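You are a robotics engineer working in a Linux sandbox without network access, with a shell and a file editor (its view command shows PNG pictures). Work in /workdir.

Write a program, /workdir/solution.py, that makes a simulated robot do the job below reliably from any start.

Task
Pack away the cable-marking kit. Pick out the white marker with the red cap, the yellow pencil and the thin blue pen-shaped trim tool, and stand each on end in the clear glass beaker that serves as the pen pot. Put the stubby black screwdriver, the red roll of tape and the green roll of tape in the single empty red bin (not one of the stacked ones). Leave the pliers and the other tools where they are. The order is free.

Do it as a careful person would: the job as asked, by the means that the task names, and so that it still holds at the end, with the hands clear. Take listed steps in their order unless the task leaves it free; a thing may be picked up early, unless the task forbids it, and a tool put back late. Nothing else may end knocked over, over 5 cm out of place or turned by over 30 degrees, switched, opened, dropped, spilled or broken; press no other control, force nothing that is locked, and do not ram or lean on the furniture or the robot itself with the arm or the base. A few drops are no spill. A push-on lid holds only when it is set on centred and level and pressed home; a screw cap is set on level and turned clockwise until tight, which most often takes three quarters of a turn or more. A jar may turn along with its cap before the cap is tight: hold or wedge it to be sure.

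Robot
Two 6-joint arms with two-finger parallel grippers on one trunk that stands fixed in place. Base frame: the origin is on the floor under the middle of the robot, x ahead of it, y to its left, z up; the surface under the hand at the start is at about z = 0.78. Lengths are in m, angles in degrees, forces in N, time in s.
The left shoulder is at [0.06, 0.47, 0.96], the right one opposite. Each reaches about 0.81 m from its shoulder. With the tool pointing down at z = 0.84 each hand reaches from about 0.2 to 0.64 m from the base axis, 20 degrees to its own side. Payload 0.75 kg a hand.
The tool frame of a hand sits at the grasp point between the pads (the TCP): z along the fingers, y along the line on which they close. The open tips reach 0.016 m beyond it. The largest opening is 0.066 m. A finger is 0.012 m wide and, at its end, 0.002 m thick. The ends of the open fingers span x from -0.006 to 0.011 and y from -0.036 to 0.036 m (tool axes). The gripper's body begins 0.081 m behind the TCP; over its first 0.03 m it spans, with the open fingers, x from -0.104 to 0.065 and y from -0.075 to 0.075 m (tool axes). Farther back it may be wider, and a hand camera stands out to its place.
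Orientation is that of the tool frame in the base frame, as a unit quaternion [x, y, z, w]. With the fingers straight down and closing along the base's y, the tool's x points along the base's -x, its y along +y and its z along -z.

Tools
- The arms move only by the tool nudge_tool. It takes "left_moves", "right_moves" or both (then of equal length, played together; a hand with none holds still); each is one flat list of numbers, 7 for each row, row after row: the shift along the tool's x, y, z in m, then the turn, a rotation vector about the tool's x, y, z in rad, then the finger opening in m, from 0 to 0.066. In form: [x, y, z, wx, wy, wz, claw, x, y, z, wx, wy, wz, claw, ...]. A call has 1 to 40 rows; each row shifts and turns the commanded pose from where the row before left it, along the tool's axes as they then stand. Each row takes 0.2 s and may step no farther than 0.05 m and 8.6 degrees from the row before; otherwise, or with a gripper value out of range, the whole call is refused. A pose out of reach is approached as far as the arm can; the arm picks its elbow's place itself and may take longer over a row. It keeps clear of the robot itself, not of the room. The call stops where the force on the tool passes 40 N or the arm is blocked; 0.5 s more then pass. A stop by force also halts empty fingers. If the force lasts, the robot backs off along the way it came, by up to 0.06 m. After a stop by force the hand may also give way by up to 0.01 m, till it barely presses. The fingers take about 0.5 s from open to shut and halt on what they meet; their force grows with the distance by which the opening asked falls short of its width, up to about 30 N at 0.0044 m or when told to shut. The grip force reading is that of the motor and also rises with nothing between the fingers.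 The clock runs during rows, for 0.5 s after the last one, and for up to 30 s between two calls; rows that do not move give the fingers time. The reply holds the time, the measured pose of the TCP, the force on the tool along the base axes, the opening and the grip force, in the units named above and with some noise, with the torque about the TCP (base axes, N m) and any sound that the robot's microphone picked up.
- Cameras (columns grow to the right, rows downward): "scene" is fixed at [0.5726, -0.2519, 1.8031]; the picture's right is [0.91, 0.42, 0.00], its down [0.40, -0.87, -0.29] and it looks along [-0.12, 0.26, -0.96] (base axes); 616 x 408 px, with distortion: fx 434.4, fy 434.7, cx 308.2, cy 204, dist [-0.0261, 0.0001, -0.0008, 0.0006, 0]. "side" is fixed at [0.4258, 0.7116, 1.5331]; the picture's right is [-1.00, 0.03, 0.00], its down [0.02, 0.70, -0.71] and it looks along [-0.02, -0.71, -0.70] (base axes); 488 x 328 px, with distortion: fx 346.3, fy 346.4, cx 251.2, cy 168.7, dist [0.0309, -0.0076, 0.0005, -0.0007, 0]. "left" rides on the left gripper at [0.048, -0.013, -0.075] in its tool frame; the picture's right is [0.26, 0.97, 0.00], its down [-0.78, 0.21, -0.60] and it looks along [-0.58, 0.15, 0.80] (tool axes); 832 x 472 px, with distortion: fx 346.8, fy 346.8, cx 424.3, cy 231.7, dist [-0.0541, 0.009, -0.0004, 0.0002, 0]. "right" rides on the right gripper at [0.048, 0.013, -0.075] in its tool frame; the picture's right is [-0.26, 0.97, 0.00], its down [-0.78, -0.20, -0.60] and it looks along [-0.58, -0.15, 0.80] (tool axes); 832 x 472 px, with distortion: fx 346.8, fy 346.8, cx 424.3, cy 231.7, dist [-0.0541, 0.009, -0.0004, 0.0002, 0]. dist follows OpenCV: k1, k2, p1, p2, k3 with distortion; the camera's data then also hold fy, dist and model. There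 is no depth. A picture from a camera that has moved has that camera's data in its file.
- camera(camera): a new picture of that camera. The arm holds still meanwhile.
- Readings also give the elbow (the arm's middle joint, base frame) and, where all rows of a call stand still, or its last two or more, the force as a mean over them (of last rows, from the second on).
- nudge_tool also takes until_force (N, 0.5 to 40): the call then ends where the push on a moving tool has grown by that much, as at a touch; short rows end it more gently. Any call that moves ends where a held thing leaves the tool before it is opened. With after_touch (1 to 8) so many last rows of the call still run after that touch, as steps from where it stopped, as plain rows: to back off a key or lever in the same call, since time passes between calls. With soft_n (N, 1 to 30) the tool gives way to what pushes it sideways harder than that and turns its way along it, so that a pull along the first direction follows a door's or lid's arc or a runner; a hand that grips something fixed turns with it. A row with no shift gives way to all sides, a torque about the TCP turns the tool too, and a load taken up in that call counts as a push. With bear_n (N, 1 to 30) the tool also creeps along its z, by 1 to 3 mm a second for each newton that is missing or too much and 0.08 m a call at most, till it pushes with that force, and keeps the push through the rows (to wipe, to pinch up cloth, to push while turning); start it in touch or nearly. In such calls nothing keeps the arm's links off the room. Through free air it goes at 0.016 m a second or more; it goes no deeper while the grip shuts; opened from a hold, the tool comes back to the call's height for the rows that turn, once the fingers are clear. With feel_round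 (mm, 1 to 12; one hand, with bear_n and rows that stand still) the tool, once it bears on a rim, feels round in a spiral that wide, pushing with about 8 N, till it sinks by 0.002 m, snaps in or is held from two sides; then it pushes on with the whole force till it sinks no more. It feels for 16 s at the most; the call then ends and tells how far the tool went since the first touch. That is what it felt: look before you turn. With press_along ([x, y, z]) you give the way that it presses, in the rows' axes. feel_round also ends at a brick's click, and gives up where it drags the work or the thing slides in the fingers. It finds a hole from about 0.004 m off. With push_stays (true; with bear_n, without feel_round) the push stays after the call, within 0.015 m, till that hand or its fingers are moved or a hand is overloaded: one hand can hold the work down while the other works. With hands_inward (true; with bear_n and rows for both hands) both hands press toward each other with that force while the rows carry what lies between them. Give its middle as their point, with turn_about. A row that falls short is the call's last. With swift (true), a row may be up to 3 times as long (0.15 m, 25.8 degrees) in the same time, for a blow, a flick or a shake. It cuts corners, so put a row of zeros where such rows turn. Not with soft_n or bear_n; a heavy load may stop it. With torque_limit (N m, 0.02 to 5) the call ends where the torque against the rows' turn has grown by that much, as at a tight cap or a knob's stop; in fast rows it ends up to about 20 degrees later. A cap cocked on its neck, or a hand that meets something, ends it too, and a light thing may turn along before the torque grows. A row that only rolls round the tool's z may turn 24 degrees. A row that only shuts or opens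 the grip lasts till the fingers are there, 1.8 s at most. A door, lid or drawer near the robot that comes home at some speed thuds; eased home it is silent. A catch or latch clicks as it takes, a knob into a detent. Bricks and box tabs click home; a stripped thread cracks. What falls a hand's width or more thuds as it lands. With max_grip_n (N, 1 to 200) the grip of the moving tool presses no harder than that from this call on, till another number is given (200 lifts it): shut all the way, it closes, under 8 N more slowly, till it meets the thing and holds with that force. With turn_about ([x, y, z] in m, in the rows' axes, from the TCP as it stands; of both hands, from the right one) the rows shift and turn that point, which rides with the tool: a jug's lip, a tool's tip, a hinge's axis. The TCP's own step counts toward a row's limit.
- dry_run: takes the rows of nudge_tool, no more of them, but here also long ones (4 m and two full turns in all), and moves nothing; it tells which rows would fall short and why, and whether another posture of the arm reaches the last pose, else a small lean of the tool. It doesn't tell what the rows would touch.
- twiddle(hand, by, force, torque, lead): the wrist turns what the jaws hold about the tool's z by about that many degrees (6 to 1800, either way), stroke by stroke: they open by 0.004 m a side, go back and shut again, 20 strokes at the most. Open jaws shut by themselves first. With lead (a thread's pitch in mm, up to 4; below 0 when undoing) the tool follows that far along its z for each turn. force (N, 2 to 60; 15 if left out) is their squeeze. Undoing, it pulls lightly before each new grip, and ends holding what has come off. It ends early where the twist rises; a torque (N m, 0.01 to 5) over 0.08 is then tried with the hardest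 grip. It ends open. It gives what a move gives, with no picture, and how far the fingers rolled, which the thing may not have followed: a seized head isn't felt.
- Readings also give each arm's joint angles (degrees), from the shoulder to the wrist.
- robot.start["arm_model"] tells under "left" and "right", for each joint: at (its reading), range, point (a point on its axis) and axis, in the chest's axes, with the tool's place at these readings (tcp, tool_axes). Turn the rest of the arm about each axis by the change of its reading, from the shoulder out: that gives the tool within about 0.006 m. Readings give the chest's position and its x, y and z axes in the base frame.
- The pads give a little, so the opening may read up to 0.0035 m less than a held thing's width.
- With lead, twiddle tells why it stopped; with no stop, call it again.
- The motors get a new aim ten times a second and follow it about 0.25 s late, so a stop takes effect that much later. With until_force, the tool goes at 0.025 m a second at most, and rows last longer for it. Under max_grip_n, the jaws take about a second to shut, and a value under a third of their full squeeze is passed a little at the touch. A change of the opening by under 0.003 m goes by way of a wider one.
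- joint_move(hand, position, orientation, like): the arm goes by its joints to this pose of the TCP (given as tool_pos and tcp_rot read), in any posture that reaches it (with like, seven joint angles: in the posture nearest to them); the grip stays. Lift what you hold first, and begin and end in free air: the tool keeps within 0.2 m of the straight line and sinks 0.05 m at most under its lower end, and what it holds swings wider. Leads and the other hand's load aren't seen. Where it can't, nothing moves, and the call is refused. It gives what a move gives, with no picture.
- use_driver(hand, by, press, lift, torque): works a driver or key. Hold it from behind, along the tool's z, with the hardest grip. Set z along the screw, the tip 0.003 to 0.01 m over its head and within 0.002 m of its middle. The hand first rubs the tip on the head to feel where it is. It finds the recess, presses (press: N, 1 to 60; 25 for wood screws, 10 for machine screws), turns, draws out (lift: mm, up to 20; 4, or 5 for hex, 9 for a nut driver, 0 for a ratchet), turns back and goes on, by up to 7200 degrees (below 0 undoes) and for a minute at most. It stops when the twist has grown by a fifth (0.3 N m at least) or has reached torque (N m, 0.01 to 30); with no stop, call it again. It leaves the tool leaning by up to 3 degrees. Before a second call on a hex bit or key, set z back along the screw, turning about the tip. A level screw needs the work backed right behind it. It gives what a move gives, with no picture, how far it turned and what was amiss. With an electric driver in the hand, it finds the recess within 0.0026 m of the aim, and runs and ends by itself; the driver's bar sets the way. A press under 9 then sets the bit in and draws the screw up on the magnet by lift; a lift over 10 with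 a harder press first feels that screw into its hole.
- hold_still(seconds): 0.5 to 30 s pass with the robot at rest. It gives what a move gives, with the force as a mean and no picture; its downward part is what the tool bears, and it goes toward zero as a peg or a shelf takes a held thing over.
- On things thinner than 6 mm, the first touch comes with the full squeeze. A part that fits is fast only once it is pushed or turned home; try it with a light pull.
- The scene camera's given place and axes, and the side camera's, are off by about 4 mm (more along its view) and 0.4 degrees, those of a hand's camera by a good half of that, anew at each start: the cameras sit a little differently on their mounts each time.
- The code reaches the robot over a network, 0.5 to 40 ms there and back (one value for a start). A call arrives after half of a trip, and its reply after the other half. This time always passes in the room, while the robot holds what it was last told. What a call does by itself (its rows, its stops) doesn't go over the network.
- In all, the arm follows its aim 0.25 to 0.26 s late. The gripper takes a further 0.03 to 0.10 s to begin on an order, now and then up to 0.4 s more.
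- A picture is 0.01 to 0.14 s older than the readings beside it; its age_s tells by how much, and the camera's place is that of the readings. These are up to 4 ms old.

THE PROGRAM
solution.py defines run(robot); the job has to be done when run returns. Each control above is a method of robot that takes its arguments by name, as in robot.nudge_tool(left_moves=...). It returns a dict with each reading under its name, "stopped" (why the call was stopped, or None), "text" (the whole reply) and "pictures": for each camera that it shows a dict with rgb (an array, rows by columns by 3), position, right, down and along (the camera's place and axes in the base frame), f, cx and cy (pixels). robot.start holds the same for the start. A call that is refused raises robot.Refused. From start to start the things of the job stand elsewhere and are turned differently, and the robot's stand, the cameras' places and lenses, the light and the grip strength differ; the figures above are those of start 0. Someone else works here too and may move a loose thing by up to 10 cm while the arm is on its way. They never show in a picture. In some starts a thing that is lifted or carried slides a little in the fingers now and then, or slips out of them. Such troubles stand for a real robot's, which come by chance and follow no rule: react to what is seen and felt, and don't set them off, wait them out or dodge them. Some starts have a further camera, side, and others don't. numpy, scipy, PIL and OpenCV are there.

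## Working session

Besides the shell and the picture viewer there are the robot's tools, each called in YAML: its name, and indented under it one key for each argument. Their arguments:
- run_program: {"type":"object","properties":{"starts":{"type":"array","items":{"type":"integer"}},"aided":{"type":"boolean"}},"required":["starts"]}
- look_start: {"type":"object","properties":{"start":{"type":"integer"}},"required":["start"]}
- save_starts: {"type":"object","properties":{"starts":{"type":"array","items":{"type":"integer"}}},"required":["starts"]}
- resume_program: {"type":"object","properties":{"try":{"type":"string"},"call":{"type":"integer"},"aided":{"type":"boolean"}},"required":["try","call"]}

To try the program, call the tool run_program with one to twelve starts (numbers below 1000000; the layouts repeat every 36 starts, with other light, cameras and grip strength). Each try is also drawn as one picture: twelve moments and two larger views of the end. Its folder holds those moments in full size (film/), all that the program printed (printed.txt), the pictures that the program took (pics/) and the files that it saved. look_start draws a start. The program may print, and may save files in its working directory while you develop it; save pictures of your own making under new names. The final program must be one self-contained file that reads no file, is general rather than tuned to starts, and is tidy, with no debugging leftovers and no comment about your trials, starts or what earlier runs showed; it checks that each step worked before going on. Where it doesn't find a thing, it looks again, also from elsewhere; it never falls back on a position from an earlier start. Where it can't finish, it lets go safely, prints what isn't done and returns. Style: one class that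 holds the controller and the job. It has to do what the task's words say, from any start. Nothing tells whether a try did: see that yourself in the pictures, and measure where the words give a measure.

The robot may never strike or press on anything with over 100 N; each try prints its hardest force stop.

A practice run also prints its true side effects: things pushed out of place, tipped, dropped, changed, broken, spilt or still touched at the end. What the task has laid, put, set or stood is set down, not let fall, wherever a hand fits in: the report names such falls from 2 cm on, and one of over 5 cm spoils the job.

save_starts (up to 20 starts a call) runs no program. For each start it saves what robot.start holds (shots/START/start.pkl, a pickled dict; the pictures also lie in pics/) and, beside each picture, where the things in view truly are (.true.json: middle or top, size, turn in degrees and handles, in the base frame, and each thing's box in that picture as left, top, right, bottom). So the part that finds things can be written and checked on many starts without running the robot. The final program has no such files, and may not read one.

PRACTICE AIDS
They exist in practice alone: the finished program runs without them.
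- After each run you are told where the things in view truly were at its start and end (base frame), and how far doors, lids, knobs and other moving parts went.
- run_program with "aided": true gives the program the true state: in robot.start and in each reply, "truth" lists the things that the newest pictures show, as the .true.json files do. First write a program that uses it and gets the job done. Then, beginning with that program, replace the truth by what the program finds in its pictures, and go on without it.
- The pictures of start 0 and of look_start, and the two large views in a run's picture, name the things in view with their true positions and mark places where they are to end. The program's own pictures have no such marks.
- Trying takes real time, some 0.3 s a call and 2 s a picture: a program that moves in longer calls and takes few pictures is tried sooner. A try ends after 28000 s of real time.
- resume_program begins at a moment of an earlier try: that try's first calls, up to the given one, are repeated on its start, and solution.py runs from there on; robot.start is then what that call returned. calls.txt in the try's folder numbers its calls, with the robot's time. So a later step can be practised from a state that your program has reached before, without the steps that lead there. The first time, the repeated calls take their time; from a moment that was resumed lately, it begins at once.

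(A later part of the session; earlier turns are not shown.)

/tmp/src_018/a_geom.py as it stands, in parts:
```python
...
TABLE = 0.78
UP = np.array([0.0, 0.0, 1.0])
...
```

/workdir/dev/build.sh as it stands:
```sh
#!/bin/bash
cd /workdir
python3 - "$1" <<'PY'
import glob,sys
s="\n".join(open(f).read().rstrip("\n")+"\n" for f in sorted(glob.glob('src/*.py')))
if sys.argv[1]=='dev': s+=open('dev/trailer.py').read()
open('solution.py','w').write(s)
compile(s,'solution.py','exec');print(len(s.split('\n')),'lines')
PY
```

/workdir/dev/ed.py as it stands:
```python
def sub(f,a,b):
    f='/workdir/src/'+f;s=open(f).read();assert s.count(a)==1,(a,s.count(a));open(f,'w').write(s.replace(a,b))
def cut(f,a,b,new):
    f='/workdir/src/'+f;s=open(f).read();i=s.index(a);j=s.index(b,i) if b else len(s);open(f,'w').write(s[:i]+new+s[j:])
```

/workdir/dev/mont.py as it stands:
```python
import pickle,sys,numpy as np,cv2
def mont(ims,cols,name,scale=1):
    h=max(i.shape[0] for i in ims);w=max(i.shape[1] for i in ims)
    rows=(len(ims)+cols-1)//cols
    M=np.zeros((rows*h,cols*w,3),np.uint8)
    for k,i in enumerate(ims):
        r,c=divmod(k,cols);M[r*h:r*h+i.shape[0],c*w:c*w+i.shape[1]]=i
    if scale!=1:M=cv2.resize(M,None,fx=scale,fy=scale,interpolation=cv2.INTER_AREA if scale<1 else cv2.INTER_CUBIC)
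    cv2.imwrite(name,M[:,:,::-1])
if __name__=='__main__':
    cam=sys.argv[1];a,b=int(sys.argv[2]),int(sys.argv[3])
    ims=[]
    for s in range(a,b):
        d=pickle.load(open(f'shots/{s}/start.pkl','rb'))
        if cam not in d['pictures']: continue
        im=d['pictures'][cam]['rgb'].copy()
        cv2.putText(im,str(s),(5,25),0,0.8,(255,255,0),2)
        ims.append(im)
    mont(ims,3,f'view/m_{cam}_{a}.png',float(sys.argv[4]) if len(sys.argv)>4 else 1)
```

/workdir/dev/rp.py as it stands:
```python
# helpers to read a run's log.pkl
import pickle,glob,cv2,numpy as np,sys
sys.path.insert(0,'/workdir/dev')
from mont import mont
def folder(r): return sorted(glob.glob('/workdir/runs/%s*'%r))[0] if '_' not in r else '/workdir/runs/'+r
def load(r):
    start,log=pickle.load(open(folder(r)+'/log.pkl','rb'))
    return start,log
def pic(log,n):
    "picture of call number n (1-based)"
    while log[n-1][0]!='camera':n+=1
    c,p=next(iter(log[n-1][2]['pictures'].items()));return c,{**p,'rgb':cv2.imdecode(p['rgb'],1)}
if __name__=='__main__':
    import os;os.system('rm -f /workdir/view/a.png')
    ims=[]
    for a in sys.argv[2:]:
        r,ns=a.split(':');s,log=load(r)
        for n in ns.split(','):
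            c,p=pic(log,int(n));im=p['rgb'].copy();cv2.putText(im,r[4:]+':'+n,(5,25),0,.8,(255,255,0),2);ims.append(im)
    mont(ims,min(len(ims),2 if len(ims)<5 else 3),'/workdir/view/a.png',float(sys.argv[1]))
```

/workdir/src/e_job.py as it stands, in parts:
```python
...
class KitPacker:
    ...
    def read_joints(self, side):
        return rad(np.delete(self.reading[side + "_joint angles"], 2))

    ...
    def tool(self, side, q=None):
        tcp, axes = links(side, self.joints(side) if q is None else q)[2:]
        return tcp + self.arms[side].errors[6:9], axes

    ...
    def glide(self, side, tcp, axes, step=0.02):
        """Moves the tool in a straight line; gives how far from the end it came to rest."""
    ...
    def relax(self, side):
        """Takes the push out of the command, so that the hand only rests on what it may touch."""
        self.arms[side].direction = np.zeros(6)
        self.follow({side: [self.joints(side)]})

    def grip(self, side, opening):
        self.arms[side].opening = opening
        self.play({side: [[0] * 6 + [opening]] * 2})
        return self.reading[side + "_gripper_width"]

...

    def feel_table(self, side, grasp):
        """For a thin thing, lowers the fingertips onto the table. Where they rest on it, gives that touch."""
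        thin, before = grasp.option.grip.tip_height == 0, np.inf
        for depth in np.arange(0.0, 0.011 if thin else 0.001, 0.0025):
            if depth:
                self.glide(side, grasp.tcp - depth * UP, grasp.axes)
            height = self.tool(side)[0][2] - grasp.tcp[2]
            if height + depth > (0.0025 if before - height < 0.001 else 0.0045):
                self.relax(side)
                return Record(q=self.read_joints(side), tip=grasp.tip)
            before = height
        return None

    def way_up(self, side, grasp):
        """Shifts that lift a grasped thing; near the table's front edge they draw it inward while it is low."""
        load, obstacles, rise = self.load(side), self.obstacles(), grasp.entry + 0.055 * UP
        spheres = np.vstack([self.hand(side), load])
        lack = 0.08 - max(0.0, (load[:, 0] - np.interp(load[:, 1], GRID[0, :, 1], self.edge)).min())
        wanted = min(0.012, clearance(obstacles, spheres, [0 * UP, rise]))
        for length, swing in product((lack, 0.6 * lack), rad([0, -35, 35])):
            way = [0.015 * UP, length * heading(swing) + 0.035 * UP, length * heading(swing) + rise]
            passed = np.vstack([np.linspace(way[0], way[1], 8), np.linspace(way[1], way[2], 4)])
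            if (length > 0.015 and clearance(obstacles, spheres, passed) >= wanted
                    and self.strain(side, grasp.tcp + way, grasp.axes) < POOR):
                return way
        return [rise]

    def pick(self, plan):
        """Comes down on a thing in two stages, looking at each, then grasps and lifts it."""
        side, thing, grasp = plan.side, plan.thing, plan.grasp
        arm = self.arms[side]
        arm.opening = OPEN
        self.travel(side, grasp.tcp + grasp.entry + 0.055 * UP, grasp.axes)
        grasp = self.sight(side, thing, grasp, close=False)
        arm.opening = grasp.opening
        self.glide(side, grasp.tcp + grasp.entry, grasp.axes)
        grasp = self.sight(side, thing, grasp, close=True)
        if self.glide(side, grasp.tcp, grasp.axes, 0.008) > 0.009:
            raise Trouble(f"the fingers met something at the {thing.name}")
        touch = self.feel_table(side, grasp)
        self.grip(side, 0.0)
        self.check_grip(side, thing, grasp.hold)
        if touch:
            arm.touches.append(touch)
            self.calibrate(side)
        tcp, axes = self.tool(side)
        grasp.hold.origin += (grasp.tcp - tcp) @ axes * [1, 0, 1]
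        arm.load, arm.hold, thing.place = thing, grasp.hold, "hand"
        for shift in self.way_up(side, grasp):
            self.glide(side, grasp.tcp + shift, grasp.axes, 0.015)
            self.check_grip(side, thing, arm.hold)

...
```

```bash
cd /workdir/dev; python3 - <<'E'
from ed import *
cut('e_job.py','    def feel_table','    def way_up','''    def feel_table(self, side, grasp):
        """Lowers the fingertips in small steps until they rest on the table; gives that touch, if there is one."""
        before = np.inf
        for depth in (0.0, 0.0025, 0.005, 0.0075, 0.01):
            if depth:
                self.glide(side, grasp.tcp - depth * UP, grasp.axes)
            height = self.tool(side)[0][2] - grasp.tcp[2]
            if height + depth > (0.0025 if before - height < 0.001 else 0.0045):
                self.relax(side)
                return Record(q=self.read_joints(side), tip=grasp.tip)
            before = height
        return None

''')
sub('e_job.py','''        touch = self.feel_table(side, grasp)
''','''        flat = thing.level + grasp.option.grip.tip_height < TABLE + 0.001
        touch = self.feel_table(side, grasp) if flat else None
''')
E
./build.sh dev; sleep 540; cat /tmp/p2a.txt /tmp/p2b.txt | sort -n | tail -5
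```

```text
1786 lines
  7.3 1016|grL>T 7+0 |grR 1+2 ^0f7|reR 1+3 ^1f9|scR 0+6 ^2f9|trL 1+2 f14|peL 0+1 f10|maL 1+2 f7 [] 80s
  7.7 1052|grL>T 8+0 |grL 0+6 ^0f16|reR 1+3 ^0f13|scR 0+3 ^1f6|trR 0+1 f9|peL 0+1 f8|maL 0+4 f4 [] 74s
  7.8 1055|grL 2+5 ^0f15|reR 0+2 ^1f6|scR 1+4 ^2f3|trL 0+1 f4|peL 0+1 f9|maL 0+3 f5 [] 49s
  8.7 1054|grL 3+5 ^0f11|reR 0+2 ^1f6|scR 0+5 ^2f6|trL 0+1 f12|peL 0+1 f10|maL 0+3 f7 [] 59s
 17.1 1056|reR 0+0 ^0f2|trL 2+0 f3|peL 0+1 f6|maL 0+3 f4|grL>T 17+0 |grR 0+0 ^0f5|scR 0+4 ^1f9 [] 139s
```

run_program:
  starts: [148,119,121,149,150,151,152,153,154,155,156,157]

```text
start 148: the program ran to its end; ended at 396 s after 157 calls; force stops 0; side effects: none; picture: runs/019_start148/film.png
truly, at the start (base frame, m): marker pen middle [0.447, 0.239, 0.789], turned 164.0 degrees; lab beaker middle [0.597, 0.02, 0.827], turned 106.0 degrees; pencil middle [0.561, 0.219, 0.783], turned 2.0 degrees; trim tool middle [0.468, 0.067, 0.783], turned -45.0 degrees; stubby screwdriver middle [0.423, -0.333, 0.796], turned -15.0 degrees; stacking parts bin middle [0.401, -0.151, 0.82], turned -5.0 degrees; insulating tape middle [0.566, -0.312, 0.789], turned -153.0 degrees; insulating tape middle [0.653, 0.188, 0.789], turned 61.0 degrees
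truly, at the end (base frame, m): marker pen middle [0.59, 0.038, 0.851], turned -40.0 degrees; lab beaker middle [0.597, 0.02, 0.827], turned 106.0 degrees; pencil middle [0.595, 0.013, 0.837], turned -77.0 degrees; trim tool middle [0.607, 0.029, 0.839], turned 30.0 degrees; stubby screwdriver middle [0.404, -0.167, 0.817], turned 78.0 degrees; stacking parts bin middle [0.401, -0.151, 0.82], turned -5.0 degrees; insulating tape middle [0.391, -0.202, 0.792], turned -153.0 degrees; insulating tape middle [0.403, -0.117, 0.792], turned 109.0 degrees
truly, parts that move: spray button slides from 0 (shut) to 6 (open) mm: -0 at the start, -0 to -0 on the way, -0 at the end

start 119: the program ran to its end; ended at 401 s after 155 calls; force stops 0; side effects: none; picture: runs/019_start119/film.png
truly, at the start (base frame, m): marker pen middle [0.52, 0.296, 0.789], turned 75.0 degrees; lab beaker middle [0.614, 0.048, 0.827], turned 165.0 degrees; pencil middle [0.414, 0.287, 0.783], turned 98.0 degrees; trim tool middle [0.501, 0.072, 0.783], turned -128.0 degrees; stubby screwdriver middle [0.495, -0.244, 0.796], turned -171.0 degrees; stacking parts bin middle [0.399, -0.052, 0.82], turned 91.0 degrees; insulating tape middle [0.565, -0.373, 0.789], turned -1.0 degrees; insulating tape middle [0.663, 0.196, 0.789], turned 64.0 degrees
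truly, at the end (base frame, m): marker pen middle [0.616, 0.063, 0.851], turned -44.0 degrees; lab beaker middle [0.614, 0.048, 0.827], turned 165.0 degrees; pencil middle [0.62, 0.042, 0.839], turned -127.0 degrees; trim tool middle [0.632, 0.041, 0.842], turned 71.0 degrees; stubby screwdriver middle [0.415, -0.059, 0.815], turned -1.0 degrees; stacking parts bin middle [0.399, -0.052, 0.82], turned 91.0 degrees; insulating tape middle [0.451, -0.051, 0.792], turned 86.0 degrees; insulating tape middle [0.367, -0.056, 0.792], turned 68.0 degrees
truly, parts that move: spray button slides from 0 (shut) to 6 (open) mm: -0 at the start, -0 to -0 on the way, -0 at the end

start 121: the program ran to its end; ended at 466 s after 180 calls; force stops 0; side effects: none; picture: runs/019_start121/film.png
truly, at the start (base frame, m): marker pen middle [0.442, 0.11, 0.789], turned -71.0 degrees; lab beaker middle [0.548, 0.078, 0.827], turned 28.0 degrees; pencil middle [0.335, 0.085, 0.783], turned 120.0 degrees; trim tool middle [0.512, -0.029, 0.783], turned -56.0 degrees; stubby screwdriver middle [0.443, -0.354, 0.796], turned -48.0 degrees; stacking parts bin middle [0.384, -0.191, 0.82], turned 3.0 degrees; insulating tape middle [0.503, -0.148, 0.789], turned -147.0 degrees; insulating tape middle [0.664, 0.199, 0.789], turned -81.0 degrees; nine volt battery middle [0.66, -0.17, 0.804], turned -102.0 degrees; power resistor middle [0.64, -0.3, 0.785], turned -75.0 degrees; blackened fuse middle [0.62, -0.4, 0.783], turned 10.0 degrees
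truly, at the end (base frame, m): marker pen middle [0.555, 0.073, 0.847], turned 150.0 degrees; lab beaker middle [0.548, 0.078, 0.827], turned 28.0 degrees; pencil middle [0.563, 0.083, 0.84], turned 60.0 degrees; trim tool middle [0.562, 0.097, 0.843], turned 143.0 degrees; stubby screwdriver middle [0.385, -0.207, 0.818], turned 90.0 degrees; stacking parts bin middle [0.384, -0.191, 0.82], turned 3.0 degrees; insulating tape middle [0.379, -0.155, 0.792], turned -146.0 degrees; insulating tape middle [0.385, -0.239, 0.792], turned -101.0 degrees; black test probe middle [0.48, -0.694, 0.79], turned -87.0 degrees
truly, parts that move: spray button slides from 0 (shut) to 6 (open) mm: -0 at the start, -0 to -0 on the way, -0 at the end

start 149: the program ran to its end; ended at 465 s after 172 calls; force stops 0; side effects: none; picture: runs/019_start149/film.png
truly, at the start (base frame, m): marker pen middle [0.432, 0.215, 0.789], turned 127.0 degrees; lab beaker middle [0.403, 0.083, 0.827], turned 131.0 degrees; pencil middle [0.285, 0.174, 0.783], turned 95.0 degrees; trim tool middle [0.294, -0.097, 0.783], turned 16.0 degrees; stubby screwdriver middle [0.346, -0.337, 0.796], turned 73.0 degrees; stacking parts bin middle [0.445, -0.125, 0.82], turned -163.0 degrees; insulating tape middle [0.456, -0.424, 0.789], turned 0.0 degrees; insulating tape middle [0.557, 0.15, 0.789], turned 53.0 degrees; nine volt battery middle [0.61, -0.22, 0.804], turned -102.0 degrees
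truly, at the end (base frame, m): marker pen middle [0.416, 0.08, 0.85], turned 33.0 degrees; lab beaker middle [0.403, 0.083, 0.827], turned 131.0 degrees; pencil middle [0.416, 0.093, 0.841], turned -44.0 degrees; trim tool middle [0.398, 0.091, 0.837], turned -64.0 degrees; stubby screwdriver middle [0.445, -0.124, 0.819], turned 105.0 degrees; stacking parts bin middle [0.445, -0.125, 0.82], turned -163.0 degrees; insulating tape middle [0.452, -0.149, 0.792], turned 27.0 degrees; insulating tape middle [0.43, -0.08, 0.792], turned 3.0 degrees; black test probe middle [0.43, -0.744, 0.79], turned -87.0 degrees; blackened fuse middle [0.57, -0.45, 0.783], turned 10.0 degrees
truly, parts that move: spray button slides from 0 (shut) to 6 (open) mm: -0 at the start, -0 to -0 on the way, -0 at the end

start 150: the program ran to its end; ended at 480 s after 186 calls; force stops 0; side effects: none; picture: runs/019_start150/film.png
truly, at the start (base frame, m): marker pen middle [0.414, 0.228, 0.789], turned 13.0 degrees; lab beaker middle [0.562, -0.004, 0.827], turned 77.0 degrees; pencil middle [0.353, 0.108, 0.783], turned 135.0 degrees; trim tool middle [0.473, 0.05, 0.783], turned 6.0 degrees; stubby screwdriver middle [0.366, -0.278, 0.796], turned -146.0 degrees; stacking parts bin middle [0.453, -0.128, 0.82], turned 98.0 degrees; insulating tape middle [0.541, -0.309, 0.789], turned 157.0 degrees; insulating tape middle [0.576, 0.154, 0.789], turned -161.0 degrees
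truly, at the end (base frame, m): marker pen middle [0.557, -0.021, 0.852], turned 121.0 degrees; lab beaker middle [0.562, -0.004, 0.827], turned 77.0 degrees; pencil middle [0.57, -0.002, 0.839], turned -164.0 degrees; trim tool middle [0.572, -0.01, 0.84], turned -134.0 degrees; stubby screwdriver middle [0.477, -0.127, 0.818], turned -174.0 degrees; stacking parts bin middle [0.453, -0.128, 0.82], turned 98.0 degrees; insulating tape middle [0.419, -0.131, 0.792], turned -86.0 degrees; insulating tape middle [0.505, -0.127, 0.792], turned 152.0 degrees
truly, parts that move: spray button slides from 0 (shut) to 6 (open) mm: -0 at the start, -0 to -0 on the way, -0 at the end

start 151: the program ran to its end; ended at 457 s after 173 calls; force stops 0; side effects: none; picture: runs/019_start151/film.png
truly, at the start (base frame, m): marker pen middle [0.407, 0.216, 0.789], turned 8.0 degrees; lab beaker middle [0.565, 0.014, 0.827], turned -92.0 degrees; pencil middle [0.35, 0.11, 0.783], turned -139.0 degrees; trim tool middle [0.434, 0.117, 0.783], turned 22.0 degrees; stubby screwdriver middle [0.444, -0.277, 0.796], turned 87.0 degrees; stacking parts bin middle [0.399, -0.101, 0.82], turned -92.0 degrees; insulating tape middle [0.525, -0.299, 0.789], turned -113.0 degrees; insulating tape middle [0.572, 0.179, 0.789], turned 104.0 degrees
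truly, at the end (base frame, m): marker pen middle [0.563, -0.003, 0.851], turned 147.0 degrees; lab beaker middle [0.565, 0.014, 0.827], turned -92.0 degrees; pencil middle [0.569, -0.013, 0.842], turned -98.0 degrees; trim tool middle [0.569, 0.011, 0.837], turned 40.0 degrees; stubby screwdriver middle [0.379, -0.102, 0.819], turned -1.0 degrees; stacking parts bin middle [0.399, -0.101, 0.82], turned -92.0 degrees; insulating tape middle [0.422, -0.107, 0.792], turned -37.0 degrees; insulating tape middle [0.353, -0.1, 0.792], turned -70.0 degrees; black test probe middle [0.48, -0.694, 0.79], turned -87.0 degrees
truly, parts that move: spray button slides from 0 (shut) to 6 (open) mm: -0 at the start, -0 to -0 on the way, -0 at the end

start 152: the program ran to its end; ended at 578 s after 172 calls; force stops 0; side effects: none; picture: runs/019_start152/film.png
truly, at the start (base frame, m): marker pen middle [0.587, 0.233, 0.789], turned 91.0 degrees; lab beaker middle [0.496, 0.14, 0.827], turned 80.0 degrees; pencil middle [0.426, 0.327, 0.783], turned -161.0 degrees; trim tool middle [0.472, 0.001, 0.783], turned -137.0 degrees; stubby screwdriver middle [0.441, -0.193, 0.796], turned -62.0 degrees; stacking parts bin middle [0.59, -0.043, 0.82], turned 3.0 degrees; insulating tape middle [0.592, -0.28, 0.789], turned 123.0 degrees; insulating tape middle [0.72, 0.253, 0.789], turned 179.0 degrees
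truly, at the end (base frame, m): marker pen middle [0.498, 0.158, 0.851], turned 38.0 degrees; lab beaker middle [0.496, 0.14, 0.827], turned 80.0 degrees; pencil middle [0.512, 0.145, 0.841], turned -54.0 degrees; trim tool middle [0.505, 0.15, 0.84], turned 129.0 degrees; stubby screwdriver middle [0.578, -0.095, 0.845], turned -128.0 degrees; stacking parts bin middle [0.59, -0.043, 0.82], turned 3.0 degrees; insulating tape middle [0.595, -0.072, 0.792], turned 102.0 degrees; insulating tape middle [0.594, -0.073, 0.811], turned 74.0 degrees; black test probe middle [0.53, -0.644, 0.79], turned -87.0 degrees
truly, parts that move: spray button slides from 0 (shut) to 6 (open) mm: -0 at the start, -0 to -0 on the way, -0 at the end

start 153: the program ran to its end; ended at 378 s after 157 calls; force stops 0; side effects: none; picture: runs/019_start153/film.png
truly, at the start (base frame, m): marker pen middle [0.413, 0.313, 0.789], turned -84.0 degrees; lab beaker middle [0.439, 0.096, 0.827], turned 67.0 degrees; pencil middle [0.356, 0.192, 0.783], turned 114.0 degrees; trim tool middle [0.323, 0.085, 0.783], turned 123.0 degrees; stubby screwdriver middle [0.386, -0.276, 0.796], turned 65.0 degrees; stacking parts bin middle [0.44, -0.05, 0.82], turned 83.0 degrees; insulating tape middle [0.514, -0.233, 0.789], turned 88.0 degrees; insulating tape middle [0.685, 0.236, 0.789], turned -3.0 degrees; nine volt battery middle [0.61, -0.12, 0.804], turned -102.0 degrees; power resistor middle [0.59, -0.25, 0.785], turned -75.0 degrees
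truly, at the end (base frame, m): marker pen middle [0.441, 0.082, 0.851], turned 141.0 degrees; lab beaker middle [0.439, 0.096, 0.827], turned 67.0 degrees; pencil middle [0.455, 0.093, 0.841], turned -133.0 degrees; trim tool middle [0.452, 0.086, 0.842], turned -147.0 degrees; stubby screwdriver middle [0.44, -0.043, 0.838], turned 14.0 degrees; stacking parts bin middle [0.44, -0.05, 0.82], turned 83.0 degrees; insulating tape middle [0.414, -0.05, 0.811], turned 116.0 degrees; insulating tape middle [0.414, -0.049, 0.792], turned -10.0 degrees; black test probe middle [0.43, -0.644, 0.79], turned -87.0 degrees; red test probe middle [0.43, -0.671, 0.79], turned -87.0 degrees; glass fuse middle [0.58, -0.45, 0.783], turned -20.0 degrees
truly, parts that move: spray button slides from 0 (shut) to 6 (open) mm: -0 at the start, -0 to -0 on the way, -0 at the end

start 154: the program ran to its end; ended at 612 s after 226 calls; force stops 0; side effects: none; picture: runs/019_start154/film.png
truly, at the start (base frame, m): marker pen middle [0.47, 0.322, 0.789], turned -40.0 degrees; lab beaker middle [0.548, -0.027, 0.827], turned -71.0 degrees; pencil middle [0.32, 0.203, 0.783], turned 125.0 degrees; trim tool middle [0.346, 0.117, 0.783], turned -96.0 degrees; stubby screwdriver middle [0.335, -0.359, 0.796], turned -38.0 degrees; stacking parts bin middle [0.384, -0.084, 0.82], turned -7.0 degrees; insulating tape middle [0.563, -0.322, 0.789], turned 164.0 degrees; insulating tape middle [0.708, 0.194, 0.789], turned 31.0 degrees
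truly, at the end (base frame, m): marker pen middle [0.546, -0.031, 0.851], turned -59.0 degrees; lab beaker middle [0.548, -0.027, 0.827], turned -71.0 degrees; pencil middle [0.554, -0.035, 0.837], turned -138.0 degrees; trim tool middle [0.544, -0.04, 0.84], turned -156.0 degrees; stubby screwdriver middle [0.39, -0.082, 0.819], turned -95.0 degrees; stacking parts bin middle [0.385, -0.084, 0.82], turned -7.0 degrees; insulating tape middle [0.37, -0.134, 0.792], turned 150.0 degrees; insulating tape middle [0.398, -0.055, 0.792], turned 23.0 degrees; black test probe middle [0.48, -0.694, 0.79], turned -87.0 degrees
truly, parts that move: spray button slides from 0 (shut) to 6 (open) mm: -0 at the start, -0 to -0 on the way, -0 at the end

start 155: the program ran to its end; ended at 1580 s after 468 calls; force stops 0; side effects: red bin was pushed out of place; picture: runs/019_start155/film.png
truly, at the start (base frame, m): marker pen middle [0.52, 0.296, 0.789], turned 75.0 degrees; lab beaker middle [0.614, 0.047, 0.827], turned 165.0 degrees; pencil middle [0.414, 0.287, 0.783], turned 98.0 degrees; trim tool middle [0.501, 0.072, 0.783], turned -129.0 degrees; stubby screwdriver middle [0.495, -0.244, 0.796], turned -171.0 degrees; stacking parts bin middle [0.399, -0.052, 0.82], turned 91.0 degrees; insulating tape middle [0.565, -0.373, 0.789], turned -1.0 degrees; insulating tape middle [0.663, 0.196, 0.789], turned 64.0 degrees
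truly, at the end (base frame, m): marker pen middle [0.596, 0.043, 0.851], turned -43.0 degrees; lab beaker middle [0.614, 0.047, 0.827], turned 165.0 degrees; pencil middle [0.626, 0.035, 0.841], turned -97.0 degrees; trim tool middle [0.624, 0.047, 0.839], turned -93.0 degrees; stubby screwdriver middle [0.43, 0.019, 0.789], turned -131.0 degrees; stacking parts bin middle [0.406, 0.099, 0.82], turned 147.0 degrees; insulating tape middle [0.445, 0.14, 0.792], turned 148.0 degrees; insulating tape middle [0.394, 0.107, 0.792], turned 114.0 degrees
truly, parts that move: spray button slides from 0 (shut) to 6 (open) mm: -0 at the start, -0 to -0 on the way, -0 at the end
not done: the screwdriver is not in the bin

start 156: the program ran to its end; ended at 377 s after 146 calls; force stops 0; side effects: none; picture: runs/019_start156/film.png
truly, at the start (base frame, m): marker pen middle [0.424, 0.182, 0.789], turned 7.0 degrees; lab beaker middle [0.549, 0.12, 0.827], turned 4.0 degrees; pencil middle [0.403, 0.082, 0.783], turned -77.0 degrees; trim tool middle [0.43, -0.006, 0.783], turned 87.0 degrees; stubby screwdriver middle [0.337, -0.353, 0.796], turned 156.0 degrees; stacking parts bin middle [0.496, -0.149, 0.82], turned 114.0 degrees; insulating tape middle [0.462, -0.378, 0.789], turned -44.0 degrees; insulating tape middle [0.646, 0.149, 0.789], turned -90.0 degrees
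truly, at the end (base frame, m): marker pen middle [0.543, 0.111, 0.852], turned -44.0 degrees; lab beaker middle [0.549, 0.12, 0.827], turned 4.0 degrees; pencil middle [0.559, 0.122, 0.837], turned 175.0 degrees; trim tool middle [0.554, 0.102, 0.839], turned -145.0 degrees; stubby screwdriver middle [0.492, -0.144, 0.818], turned 26.0 degrees; stacking parts bin middle [0.496, -0.149, 0.82], turned 114.0 degrees; insulating tape middle [0.465, -0.161, 0.792], turned 62.0 degrees; insulating tape middle [0.731, 0.143, 0.789], turned -86.0 degrees
truly, parts that move: spray button slides from 0 (shut) to 6 (open) mm: -0 at the start, -0 to -0 on the way, -0 at the end
not done: the green tape is not in the bin

start 157: the program ran to its end; ended at 563 s after 208 calls; force stops 0; side effects: none; picture: runs/019_start157/film.png
truly, at the start (base frame, m): marker pen middle [0.442, 0.11, 0.789], turned -71.0 degrees; lab beaker middle [0.548, 0.078, 0.827], turned 28.0 degrees; pencil middle [0.335, 0.085, 0.783], turned 120.0 degrees; trim tool middle [0.512, -0.029, 0.783], turned -56.0 degrees; stubby screwdriver middle [0.443, -0.354, 0.796], turned -48.0 degrees; stacking parts bin middle [0.384, -0.191, 0.82], turned 3.0 degrees; insulating tape middle [0.503, -0.148, 0.789], turned -147.0 degrees; insulating tape middle [0.664, 0.199, 0.789], turned -81.0 degrees
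truly, at the end (base frame, m): marker pen middle [0.552, 0.088, 0.849], turned -157.0 degrees; lab beaker middle [0.548, 0.078, 0.827], turned 28.0 degrees; pencil middle [0.561, 0.08, 0.839], turned 100.0 degrees; trim tool middle [0.563, 0.099, 0.844], turned -175.0 degrees; stubby screwdriver middle [0.386, -0.212, 0.818], turned 88.0 degrees; stacking parts bin middle [0.384, -0.191, 0.82], turned 3.0 degrees; insulating tape middle [0.382, -0.152, 0.792], turned -142.0 degrees; insulating tape middle [0.384, -0.239, 0.792], turned -153.0 degrees; black test probe middle [0.48, -0.694, 0.79], turned -87.0 degrees
truly, parts that move: spray button slides from 0 (shut) to 6 (open) mm: -0 at the start, -0 to -0 on the way, -0 at the end
```

```bash
cd /workdir; grep -E "PRINT|SEARCH|SOUND|STOP" runs/019_*/log.txt | grep -v start155 | cut -c10-120; grep -h "touch" runs/019_*/log.txt | awk '{printf "%s ",$3}'; echo; grep -E "^[A-Z]|plan|STOP" runs/019_start155/log.txt | cut -c1-110 | head -70
```

```text
start121/log.txt:PRINT trying again: the pencil is not where it was
start150/log.txt:PRINT trying again: the red tape is not where it was
start154/log.txt:PRINT trying again: the trim tool is not where it was
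start154/log.txt:PRINT trying again: the pencil is not where it was
start154/log.txt:PRINT trying again: the marker has not gone in as planned
start154/log.txt:PRINT trying again: the marker has not gone in as planned
start154/log.txt:PRINT trying again: the marker has not gone in as planned
start156/log.txt:PRINT trying again: the green tape is not where it was
start156/log.txt:PRINT not done: the green tape is not in the bin
start157/log.txt:PRINT trying again: the green tape is not between the fingers
start157/log.txt:PRINT trying again: the green tape is not where it was
start157/log.txt:PRINT trying again: the pencil is not where it was
4.1 1.1 -2.4 1.9 -3.8 -1.1 -0.9 1.3 -1.2 -0.9 2.2 -2.4 0.7 0.5 -3.1 -1.0 -1.8 -1.1 1.8 -0.2 -0.6 3.9 0.2 0.3 -2.2 
TAKE_STOCK t=22 n=12 
  plan green tape bin left 1.8+1.4 w15 p-16 c-16 [-0.006  0.03  -0.054 -0.005  0.118  0.002] 6.6s
PICK t=36 n=14 green tape left > bin
PUT t=57 n=21 left bin
CONFIRM t=72 n=30 green tape
TAKE_STOCK t=80 n=34 
  plan red tape bin right 0.5+0.9 w15 p-8 c8 [-2.000e-03 -5.200e-02 -4.675e+00 -2.500e-02  0.000e+00  2.000e-0
PICK t=80 n=35 red tape right > bin
PUT t=100 n=42 right bin
CONFIRM t=119 n=50 red tape
TAKE_STOCK t=127 n=54 
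  plan screwdriver bin right 1.2+1.2 w6 p-16 c0 [ 2.000e-03 -5.400e-02  3.245e+00 -1.070e-01  2.010e-01  2.000
PICK t=127 n=55 screwdriver right > bin
PUT t=147 n=62 right bin
   STOP 63 stopped in row 12 (right hand): the held thing left the tool; the commanded pose is now the measure
PRINT trying again: stopped in row 12 (right hand): the held thing left the tool; the commanded pose is now th
BACK_OFF t=150 n=63 
TAKE_STOCK t=157 n=68 
SEARCH t=163 n=70 screwdriver
  plan screwdriver bin right 6.6+3.2 w34 p-32 c7 [ 0.002  0.03   0.192  0.461 -0.414  0.004] 4.2s
  plan screwdriver table right 6.6+0.3 w34 p-32 c7 [ 0.475 -0.358  4.712 -0.611] 2.1s
  plan screwdriver bin right 0.2+3.4 w34 p0 c0 [0.    0.029 0.045 0.    0.    0.006] 12.4s
PICK t=288 n=101 screwdriver right > bin
PRINT trying again: the screwdriver is not where it was
BACK_OFF t=314 n=103 
TAKE_STOCK t=320 n=108 
SEARCH t=328 n=110 screwdriver
  plan screwdriver bin right 9.9+3.1 w34 p8 c-7 [ 0.001  0.029  0.028  0.092 -0.074  0.005] 7.1s
  plan screwdriver table right 9.2+0.1 w34 p24 c-7 [ 0.508 -0.482  0.     0.   ] 1.9s
  plan screwdriver bin right 1.0+1.4 w6 p0 c0 [-0.001  0.03   0.256  0.241  0.043  0.002] 5.9s
  plan trim tool beaker left 1.3+0.8 w7 p-24 c0 [-0.248  0.175  0.002 -0.001  0.004] 3.7s
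PICK t=385 n=122 trim tool left > beaker
   STOP 131 stopped in row 7 (left hand): the held thing left the tool; the commanded pose is now the measured
PRINT trying again: stopped in row 7 (left hand): the held thing left the tool; the commanded pose is now the 
BACK_OFF t=421 n=131 
TAKE_STOCK t=426 n=136 
SEARCH t=431 n=138 screwdriver
  plan screwdriver bin right 8.4+3.9 w34 p16 c-7 [ 2.00e-03 -5.20e-02 -3.22e+00  2.20e-02  1.02e-01  7.00e-03]
  plan screwdriver table right 7.9+0.1 w34 p24 c-7 [ 0.508 -0.482  0.     0.   ] 1.9s
  plan screwdriver bin right 1.0+1.4 w6 p0 c0 [-0.001  0.03   0.256  0.241  0.043  0.002] 6.8s
  plan trim tool beaker left 1.8+0.8 w7 p16 c7 [-0.099  0.2    0.001 -0.003  0.005] 4.6s
PICK t=491 n=150 trim tool left > beaker
PRINT trying again: the trim tool is not where it was
BACK_OFF t=521 n=154 
TAKE_STOCK t=527 n=159 
SEARCH t=539 n=162 screwdriver
  plan screwdriver bin right 9.7+3.1 w34 p8 c-7 [ 0.001  0.029  0.028  0.092 -0.074  0.005] 6.3s
  plan screwdriver table right 9.4+0.1 w34 p24 c-7 [ 0.508 -0.482  0.     0.   ] 1.8s
  plan screwdriver bin right 1.0+1.4 w6 p0 c0 [-0.001  0.03   0.256  0.241  0.043  0.002] 4.5s
  plan trim tool beaker left 0.4+2.3 w7 p-16 c0 [-0.624  0.1   -0.02   0.     0.015] 5.4s
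PICK t=597 n=174 trim tool left > beaker
PUT t=634 n=184 left beaker
CONFIRM t=664 n=196 trim tool
TAKE_STOCK t=671 n=199 
SEARCH t=680 n=201 screwdriver
  plan screwdriver bin right 9.0+3.2 w34 p-32 c7 [ 0.002  0.03   0.192  0.461 -0.414  0.004] 5.2s
  plan screwdriver table right 7.9+0.1 w34 p24 c-7 [ 0.508 -0.479  0.     0.   ] 1.8s
  plan screwdriver bin right 1.0+1.4 w6 p0 c0 [-0.001  0.03   0.256  0.241  0.043  0.002] 6.4s
  plan pencil beaker left 0.2+1.1 w7 p-8 c0 [-0.098  0.25  -0.01  -0.014  0.006] 10.0s
PICK t=738 n=213 pencil left > beaker
PUT t=780 n=225 left beaker
CONFIRM t=812 n=239 pencil
TAKE_STOCK t=819 n=242 
SEARCH t=828 n=244 screwdriver
  plan screwdriver bin right 10.0+3.9 w34 p16 c-7 [ 2.00e-03 -5.20e-02 -3.22e+00  2.20e-02  1.02e-01  7.00e-03
  plan screwdriver table right 10.0+0.1 w34 p16 c-7 [ 0.508 -0.482  0.     0.   ] 1.7s
  plan screwdriver bin right 1.0+1.4 w6 p0 c0 [-0.001  0.03   0.256  0.241  0.043  0.002] 6.3s
  plan marker beaker left 0.1+2.8 w18 p0 c0 [-0.66   0.124 -0.007 -0.013  0.007] 10.9s
PICK t=884 n=256 marker left > beaker
PUT t=924 n=263 left beaker
```

View /workdir/runs/019_start155/film.png

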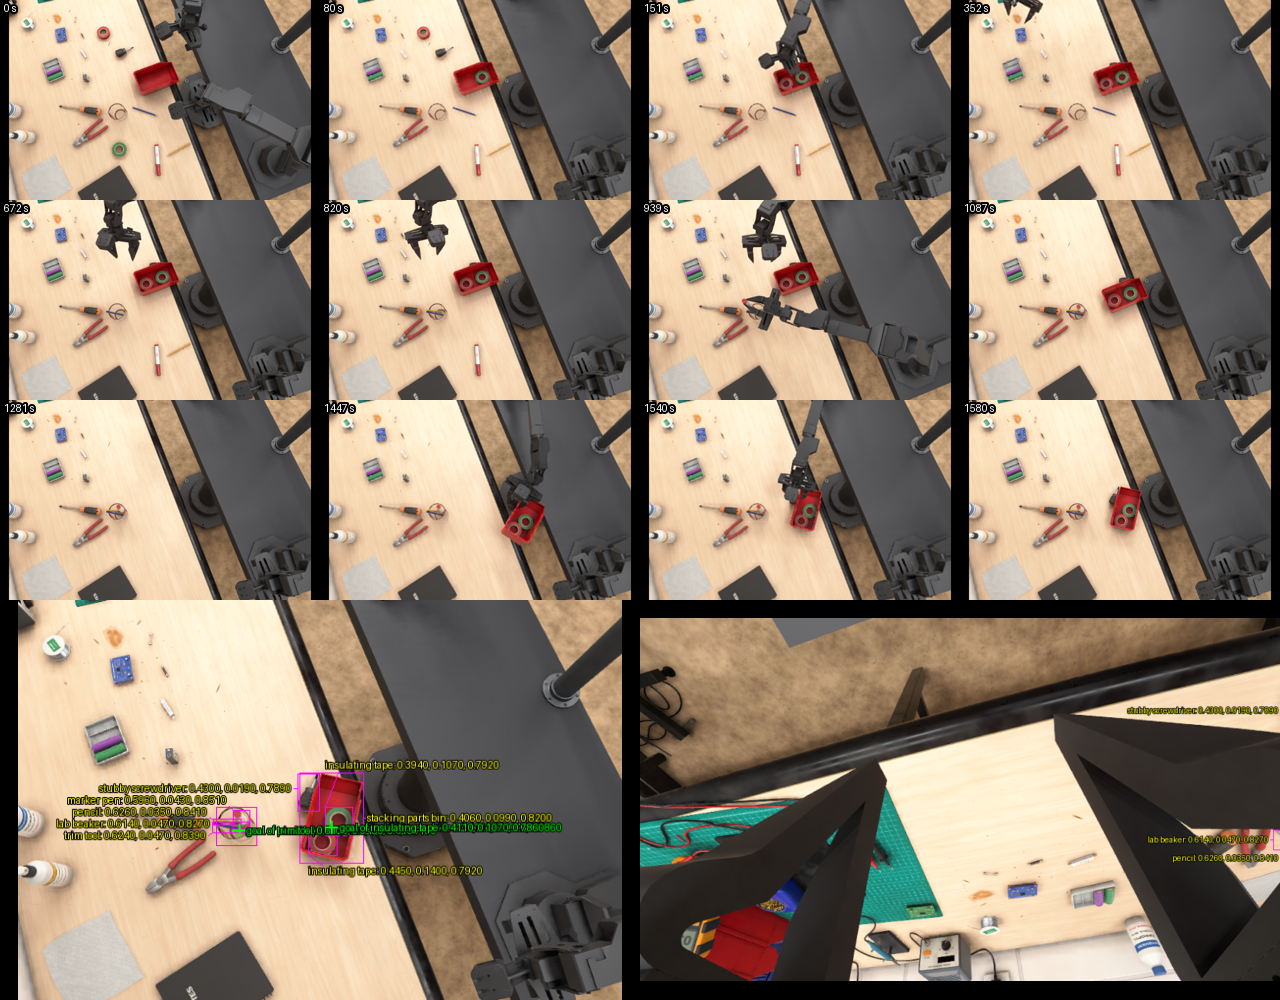

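```bash
cd /workdir; awk '/^SEARCH t=163/,/^BACK_OFF t=314/' runs/019_start155/log.txt | grep -v grain | cut -c1-110; echo ...; awk '/^PUT t=924/,0' runs/019_start155/log.txt | grep -E "^PICK|^PRINT|plan|table bin|glide|grip|STOP" | cut -c1-110 | sed -n 8,45p; python3 dev/rp.py 0.6 019_start155:69,72,103,112,100,109
```

```text
SEARCH t=163 n=70 screwdriver
   glide 71 r to [ 417.9 -113.7  962.4] off [-1.5 -0.5 -0.3] 0.2 deg Fz -3.1 w 0.0659 
   home screwdriver bin 2 0.56 sh 1.00 [322.6 -92.4 855.5] yaw 165  0.6s
   table screwdriver table 1 0.55 0.62 sh 1.00 [ 776.8 -419.5  796.5] yaw -123  0.7s
   glide 74 r to [ 712.7 -405.7  976.3] off [-1.6 -1.7 -0.1] 0.2 deg Fz -3.5 w 0.0659 
   table screwdriver table 2 0.012 0.59 sh 1.00 [ 774.5 -419.   796.5] yaw -119  0.5s
   glide 77 r to [ 513.4 -306.5  979. ] off [-0.6 -0.3  0.2] 0.2 deg Fz -3.5 w 0.0659 
   table screwdriver table 2 0.55 0.49 sh 0.37 [ 777.5 -460.8  796.5] yaw 88  1.8s
   glide 80 r to [ 717.  -446.   977.1] off [-1.6  2.1 -0.8] 0.3 deg Fz -3.3 w 0.0659 
   table screwdriver table 2 0.012 0.56 sh 1.00 [ 757.6 -466.3  796.5] yaw 53  0.5s
   table screwdriver table 12 0.55 0.74 sh 0.80 [ 400.5 -125.5  796.5] yaw -169  19.1s
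   glide 99 r to [ 416.6 -179.2  979.6] off [ 2.1  1.1 -1.6] 0.3 deg Fz -3.5 w 0.0659 
   table screwdriver table 2 0.012 0.81 sh 0.74 [ 377.  -125.3  796.5] yaw 9  0.5s
  plan screwdriver bin right 6.6+3.2 w34 p-32 c7 [ 0.002  0.03   0.192  0.461 -0.414  0.004] 4.2s
  plan screwdriver table right 6.6+0.3 w34 p-32 c7 [ 0.475 -0.358  4.712 -0.611] 2.1s
  plan screwdriver bin right 0.2+3.4 w34 p0 c0 [0.    0.029 0.045 0.    0.    0.006] 12.4s
PICK t=288 n=101 screwdriver right > bin
   glide 102 r to [ 383.  -125.5  883.4] off [ 1.7  0.3 -0.6] 0.4 deg Fz -1.2 w 0.0659 
   table screwdriver table 1 0.012 True 0.70 sh 0.31 [ 351.3 -115.2  796.5] yaw -44  0.2s
PRINT trying again: the screwdriver is not where it was
BACK_OFF t=314 n=103 
...
   glide 275 l to [ 594.8   37.3 1022.5] off [ 1.   0.  -2.9] 0.3 deg Fz -9.7 w 0.0266 
   table bin table 1 0.012 0.86 sh 0.96 [399.  -58.9 780. ] yaw 93  0.1s
   glide 281 r to [ 417.9 -113.8  962.5] off [-0.6 -2.4 -2.8] 0.4 deg Fz -2.2 w 0.0659 
   glide 284 r to [ 714.8 -408.3  977.1] off [ 0.3 -0.9  0.2] 0.1 deg Fz -0.7 w 0.0659 
   glide 287 r to [ 390.  -178.8  979.1] off [ 0.4 -0.7 -2.6] 0.2 deg Fz -1.8 w 0.0659 
   glide 290 r to [ 393.6 -176.7  979.2] off [-0.2  0.1 -3.3] 0.2 deg Fz -2.5 w 0.0659 
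  plan screwdriver bin right 13.0+3.2 w34 p0 c7 [0.    0.03  0.045 0.    0.    0.005] 7.2s
  plan screwdriver table right 12.9+0.1 w34 p16 c-7 [ 0.508 -0.482  0.     0.   ] 1.6s
  plan screwdriver bin right 1.0+1.4 w6 p0 c0 [-0.001  0.03   0.256  0.241  0.043  0.002] 4.9s
PICK t=1027 n=292 screwdriver right > bin
   glide 293 r to [ 374.7 -125.1  882.2] off [ 0.2  0.2 -3.1] 0.3 deg Fz 0.3 w 0.0659 
   glide 295 r to [ 374.1 -127.1  827.2] off [-0.3  1.  -2.1] 0.3 deg Fz 4.6 w 0.0542 
   glide 297 r to [ 374.  -126.6  805.2] off [-1.1 -0.7 -2.7] 0.3 deg Fz 3.5 w 0.0542 
   grip 298 r 0.0 -> 0.037 28.0 F [-0.4, 0.4, 5.9]
   glide 299 r to [ 374.  -126.6  882.2] off [ 1.3 -1.3 -4.8] 0.7 deg Fz -10.8 w 0.0366 HOLD 
   glide 300 r to [368.8 -60.3 931.7] off [ 0.6 -0.7 -5.6] 0.3 deg Fz -6.9 w 0.037 HOLD 
   table bin table 2 0.012 0.64 sh 0.78 [396.5 -37.  780. ] yaw 93  0.3s
   table bin table 2 0.13 0.63 sh 0.84 [396.  -27.5 780. ] yaw 93  0.4s
   glide 303 r to [364.6 -38.4 925. ] off [-1.3  0.9 -5.3] 0.4 deg Fz -7.3 w 0.0363 HOLD 
   glide 304 r to [364.6 -38.4 857.6] off [ 1.1 -0.8 -4.9] 0.4 deg Fz 3.3 w 0.0364 HOLD 
   glide 306 r to [364.6 -38.4 836.7] off [-1.4 -1.5 -8.3] 0.7 deg Fz 1.9 w 0.0365 HOLD 
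   grip 307 r 0.043000000000000003 -> 0.0432 0.1 F [-2.2, -3.7, -0.8]
   glide 308 r to [364.6 -38.4 931.7] off [0.6 1.4 0.8] 0.2 deg Fz -8.3 w 0.0432 
   grip 309 r 0.066 -> 0.0659 0.1 F [5.8, 7.9, 3.7]
   table bin table 2 0.012 0.53 sh 0.90 [394.  -38.5 780. ] yaw 90  0.3s
   table bin table 2 0.13 0.83 sh 0.92 [390.  26. 780.] yaw 95  0.4s
   table bin table 1 0.012 0.85 sh 0.90 [389.5  26.5 780. ] yaw 96  0.1s
  plan screwdriver bin right 2.2+1.4 w6 p8 c-14 [-0.     0.03   0.326  0.577 -0.059  0.002] 6.3s
PICK t=1087 n=313 screwdriver right > bin
   glide 315 r to [344.8 -80.6 878.9] off [-0.2  0.3 -1. ] 0.2 deg Fz 1.1 w 0.0659 
   glide 317 r to [340.8 -63.7 823.9] off [ 0.   0.4 -0.3] 0.3 deg Fz 2.6 w 0.026 
   glide 320 r to [338.5 -71.3 801.9] off [ 0.6  8.7 16.1] 2.1 deg Fz 21.8 w 0.0257 
PRINT trying again: the fingers met something at the screwdriver
   table bin table 1 0.012 0.85 sh 0.93 [391.  31. 780.] yaw 93  0.1s
  plan screwdriver bin right 2.0+1.6 w6 p-8 c0 [ 0.001  0.029  0.036  0.496 -0.392  0.002] 6.1s
PICK t=1129 n=327 screwdriver right > bin
   glide 328 r to [348.5 -69.8 876.8] off [ 0.4  1.3 -1. ] 0.1 deg Fz 0.3 w 0.0656 
   glide 330 r to [339.8 -57.5 821.8] off [-0.5 -0.4  0.3] 0.3 deg Fz 4.3 w 0.0258 
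```

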